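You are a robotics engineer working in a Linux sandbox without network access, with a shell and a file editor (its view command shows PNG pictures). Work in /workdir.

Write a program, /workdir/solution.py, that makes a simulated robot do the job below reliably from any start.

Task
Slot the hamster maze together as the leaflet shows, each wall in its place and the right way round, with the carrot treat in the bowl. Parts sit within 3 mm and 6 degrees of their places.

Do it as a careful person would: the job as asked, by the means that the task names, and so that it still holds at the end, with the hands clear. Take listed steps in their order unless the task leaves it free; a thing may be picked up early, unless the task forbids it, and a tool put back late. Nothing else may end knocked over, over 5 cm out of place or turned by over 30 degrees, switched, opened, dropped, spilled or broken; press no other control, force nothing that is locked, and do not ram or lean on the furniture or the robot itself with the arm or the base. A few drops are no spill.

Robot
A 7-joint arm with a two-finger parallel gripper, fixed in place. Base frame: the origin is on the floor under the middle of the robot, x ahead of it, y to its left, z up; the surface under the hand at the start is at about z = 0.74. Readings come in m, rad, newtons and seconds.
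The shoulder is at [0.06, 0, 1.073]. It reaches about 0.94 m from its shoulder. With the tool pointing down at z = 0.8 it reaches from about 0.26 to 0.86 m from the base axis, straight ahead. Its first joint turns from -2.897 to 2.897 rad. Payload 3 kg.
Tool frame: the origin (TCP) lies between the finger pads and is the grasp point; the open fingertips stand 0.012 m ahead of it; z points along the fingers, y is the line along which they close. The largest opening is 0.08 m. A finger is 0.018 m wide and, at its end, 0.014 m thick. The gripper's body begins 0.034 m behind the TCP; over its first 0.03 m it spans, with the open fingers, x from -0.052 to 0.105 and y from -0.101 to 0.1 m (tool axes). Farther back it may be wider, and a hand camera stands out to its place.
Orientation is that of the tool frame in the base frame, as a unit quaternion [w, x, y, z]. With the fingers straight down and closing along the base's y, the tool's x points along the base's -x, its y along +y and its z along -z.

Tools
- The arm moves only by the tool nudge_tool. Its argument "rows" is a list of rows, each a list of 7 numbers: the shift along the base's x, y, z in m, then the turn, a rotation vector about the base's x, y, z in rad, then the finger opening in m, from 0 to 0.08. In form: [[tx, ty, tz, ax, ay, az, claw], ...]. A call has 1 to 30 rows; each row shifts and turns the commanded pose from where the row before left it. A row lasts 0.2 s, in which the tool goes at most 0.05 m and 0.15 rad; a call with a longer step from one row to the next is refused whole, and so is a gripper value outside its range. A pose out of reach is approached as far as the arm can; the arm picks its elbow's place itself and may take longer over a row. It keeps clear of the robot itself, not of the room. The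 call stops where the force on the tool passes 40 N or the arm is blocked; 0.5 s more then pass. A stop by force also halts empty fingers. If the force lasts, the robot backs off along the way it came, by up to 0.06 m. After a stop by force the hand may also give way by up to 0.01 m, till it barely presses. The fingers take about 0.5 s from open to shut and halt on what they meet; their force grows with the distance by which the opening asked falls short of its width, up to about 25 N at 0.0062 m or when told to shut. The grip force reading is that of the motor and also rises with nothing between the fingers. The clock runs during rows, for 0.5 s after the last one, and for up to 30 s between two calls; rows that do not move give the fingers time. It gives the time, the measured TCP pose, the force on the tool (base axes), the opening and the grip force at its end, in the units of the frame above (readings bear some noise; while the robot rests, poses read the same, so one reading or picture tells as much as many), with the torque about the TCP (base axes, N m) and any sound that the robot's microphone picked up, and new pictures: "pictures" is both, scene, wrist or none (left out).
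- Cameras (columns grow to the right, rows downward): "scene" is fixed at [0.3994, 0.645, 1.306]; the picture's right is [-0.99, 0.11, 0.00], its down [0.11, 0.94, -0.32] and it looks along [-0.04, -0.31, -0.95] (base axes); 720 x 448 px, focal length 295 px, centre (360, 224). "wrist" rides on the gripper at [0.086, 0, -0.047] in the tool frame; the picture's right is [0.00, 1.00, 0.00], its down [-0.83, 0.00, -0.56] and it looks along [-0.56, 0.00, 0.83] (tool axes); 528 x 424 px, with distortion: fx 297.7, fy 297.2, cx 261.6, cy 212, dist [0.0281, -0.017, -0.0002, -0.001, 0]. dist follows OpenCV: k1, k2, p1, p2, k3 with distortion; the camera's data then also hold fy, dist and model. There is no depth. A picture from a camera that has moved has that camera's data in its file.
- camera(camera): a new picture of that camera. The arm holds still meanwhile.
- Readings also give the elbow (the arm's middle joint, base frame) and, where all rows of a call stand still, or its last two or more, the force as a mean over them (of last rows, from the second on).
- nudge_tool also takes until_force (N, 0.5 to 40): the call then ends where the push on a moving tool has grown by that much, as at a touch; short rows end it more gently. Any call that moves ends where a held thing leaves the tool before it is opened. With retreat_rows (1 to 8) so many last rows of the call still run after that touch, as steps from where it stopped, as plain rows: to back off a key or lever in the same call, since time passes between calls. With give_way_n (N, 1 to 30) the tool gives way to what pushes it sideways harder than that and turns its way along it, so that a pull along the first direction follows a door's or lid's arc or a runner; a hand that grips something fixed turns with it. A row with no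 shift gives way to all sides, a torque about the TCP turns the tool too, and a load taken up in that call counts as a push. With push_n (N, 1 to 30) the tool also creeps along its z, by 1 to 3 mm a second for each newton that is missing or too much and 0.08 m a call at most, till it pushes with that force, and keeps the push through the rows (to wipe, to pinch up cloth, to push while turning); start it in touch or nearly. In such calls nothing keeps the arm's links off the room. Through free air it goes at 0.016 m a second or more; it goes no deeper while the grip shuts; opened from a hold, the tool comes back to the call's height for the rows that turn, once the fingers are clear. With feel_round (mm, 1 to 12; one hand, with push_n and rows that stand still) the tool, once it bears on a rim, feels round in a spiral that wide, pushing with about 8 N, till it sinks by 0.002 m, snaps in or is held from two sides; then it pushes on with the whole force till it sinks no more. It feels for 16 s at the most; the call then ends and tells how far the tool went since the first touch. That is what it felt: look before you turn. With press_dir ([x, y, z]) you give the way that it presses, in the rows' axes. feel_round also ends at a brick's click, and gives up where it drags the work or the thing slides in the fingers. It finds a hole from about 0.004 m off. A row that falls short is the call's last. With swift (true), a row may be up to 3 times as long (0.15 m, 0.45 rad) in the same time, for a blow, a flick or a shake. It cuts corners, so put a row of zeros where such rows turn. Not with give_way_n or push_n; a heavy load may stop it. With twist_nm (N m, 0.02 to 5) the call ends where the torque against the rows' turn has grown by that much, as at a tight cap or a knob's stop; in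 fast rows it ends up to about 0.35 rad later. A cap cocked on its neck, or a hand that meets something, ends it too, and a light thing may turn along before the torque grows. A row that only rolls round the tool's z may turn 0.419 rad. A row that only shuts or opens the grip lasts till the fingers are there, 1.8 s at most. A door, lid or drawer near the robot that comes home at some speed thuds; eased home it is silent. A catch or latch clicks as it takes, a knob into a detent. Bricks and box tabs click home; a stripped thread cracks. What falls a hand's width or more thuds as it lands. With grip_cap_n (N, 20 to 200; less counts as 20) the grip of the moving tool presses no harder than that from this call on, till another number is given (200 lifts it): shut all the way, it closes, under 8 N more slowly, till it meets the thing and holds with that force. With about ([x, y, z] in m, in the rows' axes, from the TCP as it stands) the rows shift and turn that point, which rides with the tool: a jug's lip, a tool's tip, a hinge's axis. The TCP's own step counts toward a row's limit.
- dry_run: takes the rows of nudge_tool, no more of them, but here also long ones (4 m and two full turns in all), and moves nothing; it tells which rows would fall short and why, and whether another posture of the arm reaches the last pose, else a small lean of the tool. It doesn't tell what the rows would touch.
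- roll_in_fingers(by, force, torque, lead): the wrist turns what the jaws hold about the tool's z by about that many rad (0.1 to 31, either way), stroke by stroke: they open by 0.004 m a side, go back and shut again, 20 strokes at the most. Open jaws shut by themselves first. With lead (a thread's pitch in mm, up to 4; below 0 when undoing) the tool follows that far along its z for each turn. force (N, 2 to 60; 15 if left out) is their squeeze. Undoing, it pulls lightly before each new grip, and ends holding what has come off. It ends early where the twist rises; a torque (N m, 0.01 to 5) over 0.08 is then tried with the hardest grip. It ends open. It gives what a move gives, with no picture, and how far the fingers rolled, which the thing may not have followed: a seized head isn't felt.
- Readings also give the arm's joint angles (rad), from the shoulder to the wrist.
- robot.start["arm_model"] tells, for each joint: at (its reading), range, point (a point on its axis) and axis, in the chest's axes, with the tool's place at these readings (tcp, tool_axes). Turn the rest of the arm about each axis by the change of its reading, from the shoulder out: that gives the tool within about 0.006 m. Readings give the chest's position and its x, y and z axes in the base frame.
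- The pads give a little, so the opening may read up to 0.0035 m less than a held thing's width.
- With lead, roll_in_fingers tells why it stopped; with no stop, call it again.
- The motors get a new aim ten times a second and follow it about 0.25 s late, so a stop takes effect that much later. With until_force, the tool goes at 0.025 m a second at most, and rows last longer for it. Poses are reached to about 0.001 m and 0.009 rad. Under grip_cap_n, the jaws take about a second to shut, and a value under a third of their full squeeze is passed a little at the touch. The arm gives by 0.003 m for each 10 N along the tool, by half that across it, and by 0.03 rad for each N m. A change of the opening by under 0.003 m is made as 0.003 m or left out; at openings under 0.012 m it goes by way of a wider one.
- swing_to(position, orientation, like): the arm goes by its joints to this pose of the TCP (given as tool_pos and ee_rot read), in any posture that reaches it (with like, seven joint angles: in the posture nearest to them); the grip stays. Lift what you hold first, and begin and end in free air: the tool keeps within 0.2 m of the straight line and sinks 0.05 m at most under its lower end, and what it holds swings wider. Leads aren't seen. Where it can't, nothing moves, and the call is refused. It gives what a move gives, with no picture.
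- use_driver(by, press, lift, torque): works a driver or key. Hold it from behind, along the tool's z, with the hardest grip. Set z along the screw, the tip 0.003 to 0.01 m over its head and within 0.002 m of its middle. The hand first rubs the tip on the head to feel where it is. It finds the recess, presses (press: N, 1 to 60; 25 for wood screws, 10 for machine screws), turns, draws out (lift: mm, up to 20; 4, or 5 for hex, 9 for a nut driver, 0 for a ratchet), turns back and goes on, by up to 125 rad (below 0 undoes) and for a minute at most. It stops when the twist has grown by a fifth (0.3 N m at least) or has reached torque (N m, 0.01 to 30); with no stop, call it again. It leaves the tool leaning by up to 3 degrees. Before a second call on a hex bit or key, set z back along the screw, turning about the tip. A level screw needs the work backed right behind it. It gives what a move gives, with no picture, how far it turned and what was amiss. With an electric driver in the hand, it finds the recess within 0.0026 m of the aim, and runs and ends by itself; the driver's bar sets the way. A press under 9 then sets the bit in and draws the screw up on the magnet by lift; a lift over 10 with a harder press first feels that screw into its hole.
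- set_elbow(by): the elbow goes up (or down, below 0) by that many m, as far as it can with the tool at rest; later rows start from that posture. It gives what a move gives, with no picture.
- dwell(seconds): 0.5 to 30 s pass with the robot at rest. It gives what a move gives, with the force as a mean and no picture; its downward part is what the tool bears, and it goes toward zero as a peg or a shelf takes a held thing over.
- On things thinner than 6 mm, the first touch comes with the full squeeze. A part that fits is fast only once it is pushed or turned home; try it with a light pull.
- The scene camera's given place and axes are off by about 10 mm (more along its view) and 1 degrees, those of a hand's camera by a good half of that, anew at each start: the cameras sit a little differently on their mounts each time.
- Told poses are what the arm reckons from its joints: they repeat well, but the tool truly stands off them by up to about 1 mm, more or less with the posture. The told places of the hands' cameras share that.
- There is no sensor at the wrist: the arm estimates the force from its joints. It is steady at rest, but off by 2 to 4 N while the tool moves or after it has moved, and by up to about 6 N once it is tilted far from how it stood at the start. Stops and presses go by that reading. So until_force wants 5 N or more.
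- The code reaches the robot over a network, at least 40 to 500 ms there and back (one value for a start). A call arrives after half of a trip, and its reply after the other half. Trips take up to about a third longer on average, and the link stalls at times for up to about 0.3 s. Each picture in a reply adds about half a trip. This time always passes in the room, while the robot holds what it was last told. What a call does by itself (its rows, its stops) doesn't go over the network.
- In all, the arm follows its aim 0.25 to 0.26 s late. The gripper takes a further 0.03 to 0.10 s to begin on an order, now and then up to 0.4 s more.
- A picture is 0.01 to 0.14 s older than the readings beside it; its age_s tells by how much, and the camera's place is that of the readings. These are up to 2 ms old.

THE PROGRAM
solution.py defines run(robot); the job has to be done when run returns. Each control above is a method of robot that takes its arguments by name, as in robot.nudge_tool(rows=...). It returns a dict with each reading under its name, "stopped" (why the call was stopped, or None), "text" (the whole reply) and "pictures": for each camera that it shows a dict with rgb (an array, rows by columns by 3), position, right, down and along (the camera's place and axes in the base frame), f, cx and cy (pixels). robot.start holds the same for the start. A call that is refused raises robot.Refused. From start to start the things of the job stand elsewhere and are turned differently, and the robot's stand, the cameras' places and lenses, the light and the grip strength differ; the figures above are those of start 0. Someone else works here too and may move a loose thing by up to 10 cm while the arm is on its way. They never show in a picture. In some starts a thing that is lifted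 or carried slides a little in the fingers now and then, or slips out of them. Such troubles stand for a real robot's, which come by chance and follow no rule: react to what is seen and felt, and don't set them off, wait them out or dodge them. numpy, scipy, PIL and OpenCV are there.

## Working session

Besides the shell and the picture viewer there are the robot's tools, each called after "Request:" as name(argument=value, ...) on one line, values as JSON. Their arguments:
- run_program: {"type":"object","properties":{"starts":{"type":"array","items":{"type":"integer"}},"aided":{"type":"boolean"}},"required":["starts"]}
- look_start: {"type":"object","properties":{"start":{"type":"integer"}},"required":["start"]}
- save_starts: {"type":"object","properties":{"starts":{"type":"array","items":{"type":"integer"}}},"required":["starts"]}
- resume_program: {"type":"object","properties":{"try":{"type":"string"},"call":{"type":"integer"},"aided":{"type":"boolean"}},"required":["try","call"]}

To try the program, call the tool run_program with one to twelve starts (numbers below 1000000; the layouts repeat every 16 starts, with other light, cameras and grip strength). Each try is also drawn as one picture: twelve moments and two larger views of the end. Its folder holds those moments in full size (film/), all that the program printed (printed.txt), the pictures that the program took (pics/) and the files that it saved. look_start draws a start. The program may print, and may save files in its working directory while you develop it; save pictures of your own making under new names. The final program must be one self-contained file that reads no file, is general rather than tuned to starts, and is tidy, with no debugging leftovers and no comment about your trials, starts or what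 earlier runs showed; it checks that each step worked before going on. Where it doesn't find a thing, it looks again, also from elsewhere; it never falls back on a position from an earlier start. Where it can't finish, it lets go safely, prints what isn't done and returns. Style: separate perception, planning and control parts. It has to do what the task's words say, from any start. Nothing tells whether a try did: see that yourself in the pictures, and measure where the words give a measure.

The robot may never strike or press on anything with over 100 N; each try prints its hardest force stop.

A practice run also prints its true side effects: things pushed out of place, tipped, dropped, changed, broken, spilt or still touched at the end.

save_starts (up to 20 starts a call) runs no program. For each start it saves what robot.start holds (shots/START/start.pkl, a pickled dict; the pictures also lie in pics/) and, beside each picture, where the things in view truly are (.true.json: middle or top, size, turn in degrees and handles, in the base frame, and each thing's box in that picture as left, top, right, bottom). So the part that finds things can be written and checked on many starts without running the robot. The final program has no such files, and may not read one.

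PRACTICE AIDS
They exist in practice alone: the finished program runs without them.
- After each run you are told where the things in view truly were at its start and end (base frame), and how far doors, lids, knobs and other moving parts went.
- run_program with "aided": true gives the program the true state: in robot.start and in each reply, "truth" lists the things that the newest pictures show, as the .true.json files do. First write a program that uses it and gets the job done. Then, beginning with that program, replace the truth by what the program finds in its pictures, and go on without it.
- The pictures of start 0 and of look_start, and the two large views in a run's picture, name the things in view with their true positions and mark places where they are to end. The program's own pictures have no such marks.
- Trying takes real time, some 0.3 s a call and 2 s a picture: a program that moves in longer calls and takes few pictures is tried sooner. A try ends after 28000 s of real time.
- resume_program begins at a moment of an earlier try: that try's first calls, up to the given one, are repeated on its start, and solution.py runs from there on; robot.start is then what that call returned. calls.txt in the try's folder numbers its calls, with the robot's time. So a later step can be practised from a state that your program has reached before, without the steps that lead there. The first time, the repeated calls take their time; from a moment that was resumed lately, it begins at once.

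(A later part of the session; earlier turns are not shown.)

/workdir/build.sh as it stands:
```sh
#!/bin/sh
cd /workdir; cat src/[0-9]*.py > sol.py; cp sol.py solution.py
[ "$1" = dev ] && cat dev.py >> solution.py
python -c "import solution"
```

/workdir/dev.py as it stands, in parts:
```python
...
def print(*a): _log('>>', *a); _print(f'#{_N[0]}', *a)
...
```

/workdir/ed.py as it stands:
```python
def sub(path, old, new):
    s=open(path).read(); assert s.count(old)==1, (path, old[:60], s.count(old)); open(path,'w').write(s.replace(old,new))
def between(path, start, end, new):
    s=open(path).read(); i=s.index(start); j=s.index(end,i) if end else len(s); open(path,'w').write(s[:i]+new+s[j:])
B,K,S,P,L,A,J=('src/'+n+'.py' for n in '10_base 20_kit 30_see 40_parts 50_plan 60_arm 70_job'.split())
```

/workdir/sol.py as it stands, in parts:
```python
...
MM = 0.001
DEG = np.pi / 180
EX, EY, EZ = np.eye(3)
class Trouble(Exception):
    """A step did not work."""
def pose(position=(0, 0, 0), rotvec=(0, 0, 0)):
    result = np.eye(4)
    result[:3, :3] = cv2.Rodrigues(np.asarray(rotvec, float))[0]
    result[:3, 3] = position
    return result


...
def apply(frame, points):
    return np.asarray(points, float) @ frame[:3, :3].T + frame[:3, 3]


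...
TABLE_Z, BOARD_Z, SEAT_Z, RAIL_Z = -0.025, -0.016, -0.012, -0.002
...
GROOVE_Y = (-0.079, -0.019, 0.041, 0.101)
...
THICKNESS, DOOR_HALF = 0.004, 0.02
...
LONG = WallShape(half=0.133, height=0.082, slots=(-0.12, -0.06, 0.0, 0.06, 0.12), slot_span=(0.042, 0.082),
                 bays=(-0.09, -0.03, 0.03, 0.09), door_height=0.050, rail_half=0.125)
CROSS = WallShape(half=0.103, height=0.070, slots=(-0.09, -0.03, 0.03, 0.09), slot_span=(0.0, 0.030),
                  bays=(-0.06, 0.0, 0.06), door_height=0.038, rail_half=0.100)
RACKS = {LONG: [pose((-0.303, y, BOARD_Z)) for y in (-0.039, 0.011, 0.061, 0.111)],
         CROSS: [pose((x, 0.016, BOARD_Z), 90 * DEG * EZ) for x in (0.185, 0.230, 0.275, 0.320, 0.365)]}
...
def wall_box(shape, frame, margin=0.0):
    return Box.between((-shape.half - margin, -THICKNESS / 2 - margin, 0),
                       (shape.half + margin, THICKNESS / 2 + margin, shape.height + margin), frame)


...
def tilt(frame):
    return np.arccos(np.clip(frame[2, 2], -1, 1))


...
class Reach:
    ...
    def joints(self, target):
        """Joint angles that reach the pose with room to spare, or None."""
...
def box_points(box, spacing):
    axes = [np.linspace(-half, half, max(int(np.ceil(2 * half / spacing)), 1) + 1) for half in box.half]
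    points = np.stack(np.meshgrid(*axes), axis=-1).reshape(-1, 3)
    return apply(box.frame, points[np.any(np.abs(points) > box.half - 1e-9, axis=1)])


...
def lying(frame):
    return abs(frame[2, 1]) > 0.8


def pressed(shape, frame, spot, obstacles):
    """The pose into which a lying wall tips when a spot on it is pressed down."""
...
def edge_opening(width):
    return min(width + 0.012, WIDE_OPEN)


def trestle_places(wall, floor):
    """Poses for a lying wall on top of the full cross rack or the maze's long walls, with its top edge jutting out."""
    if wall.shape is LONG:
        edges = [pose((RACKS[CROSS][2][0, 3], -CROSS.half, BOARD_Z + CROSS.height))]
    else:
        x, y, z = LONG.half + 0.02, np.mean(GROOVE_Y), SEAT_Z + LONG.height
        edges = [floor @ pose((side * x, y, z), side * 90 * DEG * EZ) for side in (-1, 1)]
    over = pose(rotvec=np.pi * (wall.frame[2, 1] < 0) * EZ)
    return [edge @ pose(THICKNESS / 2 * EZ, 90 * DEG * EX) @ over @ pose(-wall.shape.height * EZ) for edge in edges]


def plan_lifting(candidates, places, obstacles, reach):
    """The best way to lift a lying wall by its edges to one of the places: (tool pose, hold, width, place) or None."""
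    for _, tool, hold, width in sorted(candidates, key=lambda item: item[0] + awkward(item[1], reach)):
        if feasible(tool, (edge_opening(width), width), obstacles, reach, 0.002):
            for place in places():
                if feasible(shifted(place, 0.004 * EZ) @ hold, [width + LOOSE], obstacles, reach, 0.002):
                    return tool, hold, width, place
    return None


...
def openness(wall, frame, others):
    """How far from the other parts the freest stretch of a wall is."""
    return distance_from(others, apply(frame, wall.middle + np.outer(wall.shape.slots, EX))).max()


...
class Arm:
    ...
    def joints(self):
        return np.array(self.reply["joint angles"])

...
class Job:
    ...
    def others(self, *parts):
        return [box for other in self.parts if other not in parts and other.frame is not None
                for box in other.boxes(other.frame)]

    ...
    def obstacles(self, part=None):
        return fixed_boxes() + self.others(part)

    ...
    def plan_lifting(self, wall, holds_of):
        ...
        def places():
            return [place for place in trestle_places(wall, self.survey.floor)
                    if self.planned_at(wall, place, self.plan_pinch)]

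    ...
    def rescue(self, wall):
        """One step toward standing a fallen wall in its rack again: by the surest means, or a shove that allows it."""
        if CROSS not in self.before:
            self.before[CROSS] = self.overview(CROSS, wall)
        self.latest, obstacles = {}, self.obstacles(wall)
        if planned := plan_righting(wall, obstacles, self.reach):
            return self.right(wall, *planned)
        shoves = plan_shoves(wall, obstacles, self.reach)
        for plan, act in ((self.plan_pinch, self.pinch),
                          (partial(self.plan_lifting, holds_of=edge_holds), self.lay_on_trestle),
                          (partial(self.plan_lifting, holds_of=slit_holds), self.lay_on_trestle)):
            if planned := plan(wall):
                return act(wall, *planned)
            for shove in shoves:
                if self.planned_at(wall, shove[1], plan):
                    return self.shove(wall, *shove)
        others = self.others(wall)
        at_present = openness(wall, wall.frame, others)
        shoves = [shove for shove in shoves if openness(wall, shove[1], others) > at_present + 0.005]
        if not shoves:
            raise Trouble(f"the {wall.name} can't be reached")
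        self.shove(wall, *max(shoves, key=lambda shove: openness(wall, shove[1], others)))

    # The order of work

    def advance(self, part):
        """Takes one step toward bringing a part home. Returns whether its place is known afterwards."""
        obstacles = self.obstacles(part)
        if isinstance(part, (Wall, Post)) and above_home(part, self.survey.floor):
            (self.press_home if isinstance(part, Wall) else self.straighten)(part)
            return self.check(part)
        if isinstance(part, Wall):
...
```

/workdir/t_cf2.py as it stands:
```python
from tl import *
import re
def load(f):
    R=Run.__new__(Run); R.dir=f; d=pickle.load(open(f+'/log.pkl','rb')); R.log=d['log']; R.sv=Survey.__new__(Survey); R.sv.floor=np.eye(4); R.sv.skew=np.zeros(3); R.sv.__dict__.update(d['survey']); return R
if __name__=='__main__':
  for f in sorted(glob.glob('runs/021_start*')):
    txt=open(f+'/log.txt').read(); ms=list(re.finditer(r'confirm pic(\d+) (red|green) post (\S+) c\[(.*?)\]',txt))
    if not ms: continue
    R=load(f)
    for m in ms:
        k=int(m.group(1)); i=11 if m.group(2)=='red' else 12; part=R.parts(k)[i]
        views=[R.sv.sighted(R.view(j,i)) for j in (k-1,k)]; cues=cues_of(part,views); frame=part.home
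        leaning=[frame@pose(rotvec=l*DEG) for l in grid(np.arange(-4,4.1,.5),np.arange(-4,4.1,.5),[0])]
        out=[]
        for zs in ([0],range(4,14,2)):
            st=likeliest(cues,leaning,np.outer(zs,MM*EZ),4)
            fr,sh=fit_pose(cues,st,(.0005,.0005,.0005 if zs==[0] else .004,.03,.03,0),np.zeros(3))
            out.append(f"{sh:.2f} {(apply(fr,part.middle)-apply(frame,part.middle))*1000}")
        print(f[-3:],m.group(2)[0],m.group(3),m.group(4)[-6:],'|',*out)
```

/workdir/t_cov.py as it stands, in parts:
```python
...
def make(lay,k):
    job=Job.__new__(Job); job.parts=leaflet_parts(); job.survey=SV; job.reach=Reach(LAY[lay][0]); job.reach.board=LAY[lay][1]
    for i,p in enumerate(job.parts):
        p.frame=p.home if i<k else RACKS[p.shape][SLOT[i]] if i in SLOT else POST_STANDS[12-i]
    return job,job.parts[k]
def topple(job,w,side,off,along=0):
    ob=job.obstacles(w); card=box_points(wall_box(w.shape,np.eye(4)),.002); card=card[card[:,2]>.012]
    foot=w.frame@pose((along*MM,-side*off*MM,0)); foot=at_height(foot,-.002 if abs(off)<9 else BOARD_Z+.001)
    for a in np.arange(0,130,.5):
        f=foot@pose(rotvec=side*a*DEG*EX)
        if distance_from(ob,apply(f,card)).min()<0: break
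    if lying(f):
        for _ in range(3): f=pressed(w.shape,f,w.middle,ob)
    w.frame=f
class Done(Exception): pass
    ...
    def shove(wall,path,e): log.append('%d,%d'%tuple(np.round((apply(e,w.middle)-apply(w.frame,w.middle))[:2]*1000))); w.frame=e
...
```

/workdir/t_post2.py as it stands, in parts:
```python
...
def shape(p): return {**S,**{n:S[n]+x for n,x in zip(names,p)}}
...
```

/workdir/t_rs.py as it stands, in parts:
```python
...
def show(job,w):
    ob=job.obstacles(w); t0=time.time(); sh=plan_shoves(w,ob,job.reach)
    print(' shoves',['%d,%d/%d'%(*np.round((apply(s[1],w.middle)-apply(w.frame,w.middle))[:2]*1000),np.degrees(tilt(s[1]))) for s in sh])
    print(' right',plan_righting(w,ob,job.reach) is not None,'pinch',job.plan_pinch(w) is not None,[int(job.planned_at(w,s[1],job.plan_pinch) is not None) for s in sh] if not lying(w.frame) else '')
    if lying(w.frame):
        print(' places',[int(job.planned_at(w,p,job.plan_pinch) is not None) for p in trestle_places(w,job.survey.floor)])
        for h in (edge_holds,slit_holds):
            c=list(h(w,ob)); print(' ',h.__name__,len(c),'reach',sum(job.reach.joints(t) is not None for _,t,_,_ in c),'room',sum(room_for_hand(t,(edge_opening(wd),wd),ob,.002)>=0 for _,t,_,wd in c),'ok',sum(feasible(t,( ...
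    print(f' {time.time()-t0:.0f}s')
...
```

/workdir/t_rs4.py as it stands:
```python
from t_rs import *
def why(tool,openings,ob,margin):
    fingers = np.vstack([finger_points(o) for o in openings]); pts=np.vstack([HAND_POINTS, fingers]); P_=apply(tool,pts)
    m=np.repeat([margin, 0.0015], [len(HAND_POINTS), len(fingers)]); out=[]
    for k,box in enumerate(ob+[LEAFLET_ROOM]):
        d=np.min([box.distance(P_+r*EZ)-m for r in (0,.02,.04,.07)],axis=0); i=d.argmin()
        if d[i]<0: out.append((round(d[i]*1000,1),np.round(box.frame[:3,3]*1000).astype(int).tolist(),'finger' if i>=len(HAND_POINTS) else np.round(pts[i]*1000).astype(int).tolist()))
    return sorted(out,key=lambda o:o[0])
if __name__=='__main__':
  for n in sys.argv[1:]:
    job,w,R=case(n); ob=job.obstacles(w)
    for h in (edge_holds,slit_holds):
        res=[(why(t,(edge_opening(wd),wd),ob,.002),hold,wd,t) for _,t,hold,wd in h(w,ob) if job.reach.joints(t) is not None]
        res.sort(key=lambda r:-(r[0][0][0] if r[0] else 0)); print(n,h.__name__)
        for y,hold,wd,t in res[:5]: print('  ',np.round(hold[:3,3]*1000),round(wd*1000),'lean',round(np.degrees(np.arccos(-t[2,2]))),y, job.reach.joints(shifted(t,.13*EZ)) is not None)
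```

```bash
cd /workdir; for d in runs/04[2346]_* runs/05[345]_*; do [ -f $d/log.txt ] && awk -v d=$(basename $d) '/left the tool|held thing left/{at=$0} /wall: it slipped/{w=$2" "$3; f=1; sub(/.*at\[/,"",at); sub(/\].*/,"",at)} f&&/^ found/{s=$0; sub(/ TRUE.*/,"",s); sub(/ found pic[0-9]*/,"",s); print d, w, "@", at, "->", s; f=0}' $d/log.txt; done | sed 's/  */ /g; s/pitch.*//' | cut -c1-140
```

```text
042_start127 pink cross @ 274.1 14.4 138.1 -> c[275. 18.5 19. ] yaw 90.0 roll 0.0 
042_start130 blue long @ -263.3 -38.8 172. -> c[-287.1 -39. 25. ] yaw 0.0 roll 0.0 
043_start147 brown cross @ 230.4 10.1 138.7 -> c[230. 16.1 19. ] yaw 90.0 roll 0.0 
043_start147 pink cross @ 263.8 16.6 176.7 -> c[238.5 24.4 0.2] yaw 90.7 roll -90.1 
044_start158 blue long @ -263.7 -40.6 180.8 -> c[-296.6 -14.9 29.7] yaw -0.0 roll -37.4 
046_start170 brown cross @ 342.2 15.8 174.1 -> c[329. 20.9 0.3] yaw -90.3 roll 90.0 
053_start184 green long @ -296.5 8.6 142.4 -> c[-303.5 11. 25. ] yaw 0.0 roll 0.0 
053_start184 brown cross @ 365. -44.5 169.8 -> c[365. -16.4 19. ] yaw 90.0 roll 0.0 
053_start190 green long @ -303.5 16.2 161.9 -> c[-308.4 11. 25. ] yaw 0.0 roll 0.0 
053_start193 brown cross @ 197.1 6.3 176.5 -> c[230. 11.6 19. ] yaw 90.0 roll 0.0 
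054_start197 red cross @ -59.4 -40.1 226.7 -> c[-40.5 -9. 72.2] yaw -60.1 roll -90.0 
054_start199 green long @ -302.5 11.7 140. -> c[-311.3 11. 25. ] yaw 0.0 roll 0.0 
054_start201 brown long @ -261.3 66.8 187.6 -> c[-299. 61. 25.] yaw 0.0 roll 0.0 
054_start202 brown cross @ 365.4 16.3 160.1 -> c[365. 17.7 19. ] yaw 90.0 roll 0.0 
054_start203 brown cross @ 349. 15.4 175.4 -> c[365. 52.5 19. ] yaw 90.0 roll 0.0 
055_start0 green long @ -270.5 1.5 141.9 -> c[-309.2 11. 25. ] yaw 0.0 roll 0.0 
055_start12 brown long @ -303. 60.7 173.6 -> c[-305.2 37.1 30.1] yaw 180.0 roll -37.2 
055_start3 brown long @ -295.3 60. 185.4 -> c[-302.6 61. 25. ] yaw 0.0 roll 0.0 
055_start4 brown cross @ 230.8 11.3 178.5 -> c[230. 16.4 19. ] yaw 90.0 roll 0.0 
```

```bash
cd /workdir; python - <<'E'
from ed import *
between(L,'def trestle_places(','def plan_lifting(','''def trestle_places(wall, floor, obstacles):
    """Poses for a lying wall on top of the walls in the cross rack or in the maze, with its top edge jutting out."""
    x, y, z = LONG.half + 0.02, np.mean(GROOVE_Y[2:] if wall.shape is LONG else GROOVE_Y), SEAT_Z + LONG.height
    edges = [floor @ pose((side * x, y, z), side * 90 * DEG * EZ) for side in (-1, 1)]
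    if wall.shape is LONG:
        edges.insert(0, pose((RACKS[CROSS][2][0, 3], -CROSS.half, BOARD_Z + CROSS.height)))
    over = pose(rotvec=np.pi * (wall.frame[2, 1] < 0) * EZ)
    places = [edge @ pose(THICKNESS / 2 * EZ, 90 * DEG * EX) @ over @ pose(-wall.shape.height * EZ) for edge in edges]
    return [place for place in places if np.allclose(pressed(wall.shape, place, wall.middle, obstacles), place, 0, 0.02)]


''')
sub(J,'''            return [place for place in trestle_places(wall, self.survey.floor)
''','''            return [place for place in trestle_places(wall, self.survey.floor, obstacles)
''')
between(J,'''        others = self.others(wall)
        at_present''','    # The order of work','''        others = self.others(wall)
        at_present = openness(wall, wall.frame, others)
        shoves = [(path, end) for path, end in shoves if len(path) < 6 and openness(wall, end, others) > at_present + MM]
        if not shoves:
            raise Trouble(f"the {wall.name} can't be reached")
        self.shove(wall, *max(shoves, key=lambda shove: openness(wall, shove[1], others)))

''')
sub('t_rs.py','trestle_places(w,job.survey.floor)','trestle_places(w,job.survey.floor,ob)')
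sub('t_cov.py',"        for _ in range(3): f=pressed","        for _ in range(8): f=pressed")
E
./build.sh dev; cat > t_rs6.py <<'E'
from t_cov import *
for lay,k,side,off in eval(sys.argv[1]):
    job,w=make(lay,k); topple(job,w,side,off); ob=job.obstacles(w); print(lay,w.name,np.round(apply(w.frame,w.middle)*1000),np.degrees(tilt(w.frame)).round(),np.round(box_points(wall_box(w.shape,w.frame),np.inf)[:,2]*1000))
    show(job,w)
    if lying(w.frame):
      for h in (edge_holds,slit_holds):
        res=[(why(t,(edge_opening(wd),wd),ob,.002),hold,wd,t) for _,t,hold,wd in h(w,ob) if job.reach.joints(t) is not None]
        res.sort(key=lambda r:-(r[0][0][0] if r[0] else 0))
        for y,hold,wd,t in res[:2]: print('  ',np.round(hold[:3,3]*1000),round(wd*1000),'lean',round(np.degrees(np.arccos(-t[2,2]))),[(float(a),b,c) for a,b,c in y])
E
python t_rs6.py "[(4,4,-1,0),(0,5,-1,7),(0,5,-1,12)]"
```

```text
4 green long wall [-303.   52.   -0.] 90.0 [ 2.  2.  2.  2. -2. -2. -2. -2.]
 shoves ['12,0/89', '24,0/89', '36,0/90']
 right False pinch False 
 places []
  edge_holds 30 reach 30 room 13 ok 13 plan False [0, 0, 0]
  slit_holds 504 reach 62 room 1 ok 1 plan False [0, 0, 0]
 12s
   [-122.  -12.    6.] 23 lean 8 []
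   [-122.  -12.    4.] 23 lean 0 []
   [-130.   -9.   54.] 11 lean 18 []
   [-130.   -8.   54.] 11 lean 22 [(-0.5, [-303, 61, -9], 'finger')]
0 yellow long wall [-303.  158.  -16.] 101.0 [ -6. -21.  -6. -21. -10. -25. -10. -25.]
 shoves ['12,0/100', '24,0/100']
 right False pinch False 
 places []
  edge_holds 30 reach 30 room 3 ok 3 plan False [0, 0]
  slit_holds 504 reach 125 room 0 ok 0 plan False [0, 0]
 9s
   [122. -12.  16.] 23 lean 11 []
   [122. -12.  14.] 23 lean 3 []
   [-62. -15.  21.] 42 lean 30 [(-6.6, [-303, 111, -9], 'finger')]
   [-60. -15.  21.] 42 lean 36 [(-6.6, [-303, 111, -9], 'finger')]
0 yellow long wall [-303.  164.  -17.] 99.0 [ -8. -21.  -8. -21. -12. -25. -12. -25.]
 shoves ['12,0/99', '24,0/99', '36,0/99', '48,0/99', '60,0/99', '72,0/99', '84,0/99', '96,0/99', '108,0/99', '120,0/99', '132,0/99']
 right False pinch False 
 places []
  edge_holds 30 reach 30 room 7 ok 7 plan False [0, 0, 0, 0, 0, 0, 0, 0, 0, 0, 0]
  slit_holds 504 reach 125 room 0 ok 0 plan False [0, 0, 0, 0, 0, 0, 0, 0, 0, 0, 0]
 16s
   [122. -12.   8.] 23 lean 9 []
   [122. -12.   6.] 23 lean 1 []
   [-62. -15.  21.] 42 lean 29 [(-7.7, [-303, 111, -9], 'finger')]
   [-60. -15.  21.] 42 lean 36 [(-7.7, [-303, 111, -9], 'finger')]
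```

```bash
cd /workdir && ls && wc -l src/*.py
```

```text
build.sh
chk.py
cov1.txt
d1.py
d2.py
d_drag.py
d_one.py
d_pry.py
d_w.py
d_x.py
dc.py
dev.py
dev_drop.py
dev_look.py
dev_slip.py
dev_wall.py
e.py
ed.py
fg6.pkl
fw.pkl
geo.py
last.py
lay.pkl
lg.sh
lint.py
lq.sh
lw.pkl
mkres.py
mont.py
old
old_sol.py
pics
runs
shots
sl.sh
sol.py
solution.py
src
start0
t_all.py
t_b.py
t_bowl.py
t_bowl2.py
t_c.py
t_car.py
t_car2.py
t_cf2.py
t_conf.py
t_cov.py
t_fg.py
t_fg2.py
t_fg3.py
t_fg4.py
t_fg5.py
t_fg6.py
t_fg7.py
t_fw.py
t_fw2.py
t_fw3.py
t_fw4.py
t_fw5.py
t_fw6.py
t_gx.py
t_held.py
t_lay.py
t_lean.py
t_lw.py
t_mv.py
t_obj.py
t_ov.py
t_p.py
t_plan.py
t_post.py
t_post2.py
t_post3.py
t_pry.py
t_q6.py
t_rail.py
t_reach.py
t_rs.py
t_rs2.py
t_rs3.py
t_rs4.py
t_rs5.py
t_rs6.py
t_sl.py
t_sl2.py
t_slide.py
t_slot.py
t_surv.py
t_tr.py
t_track.py
t_true.py
t_x.py
t_y.py
tl.py
v
xlib.py
xsetup.py
   110 src/10_base.py
   175 src/20_kit.py
   389 src/30_see.py
   558 src/40_parts.py
   574 src/50_plan.py
   106 src/60_arm.py
   710 src/70_job.py
  2622 total
```

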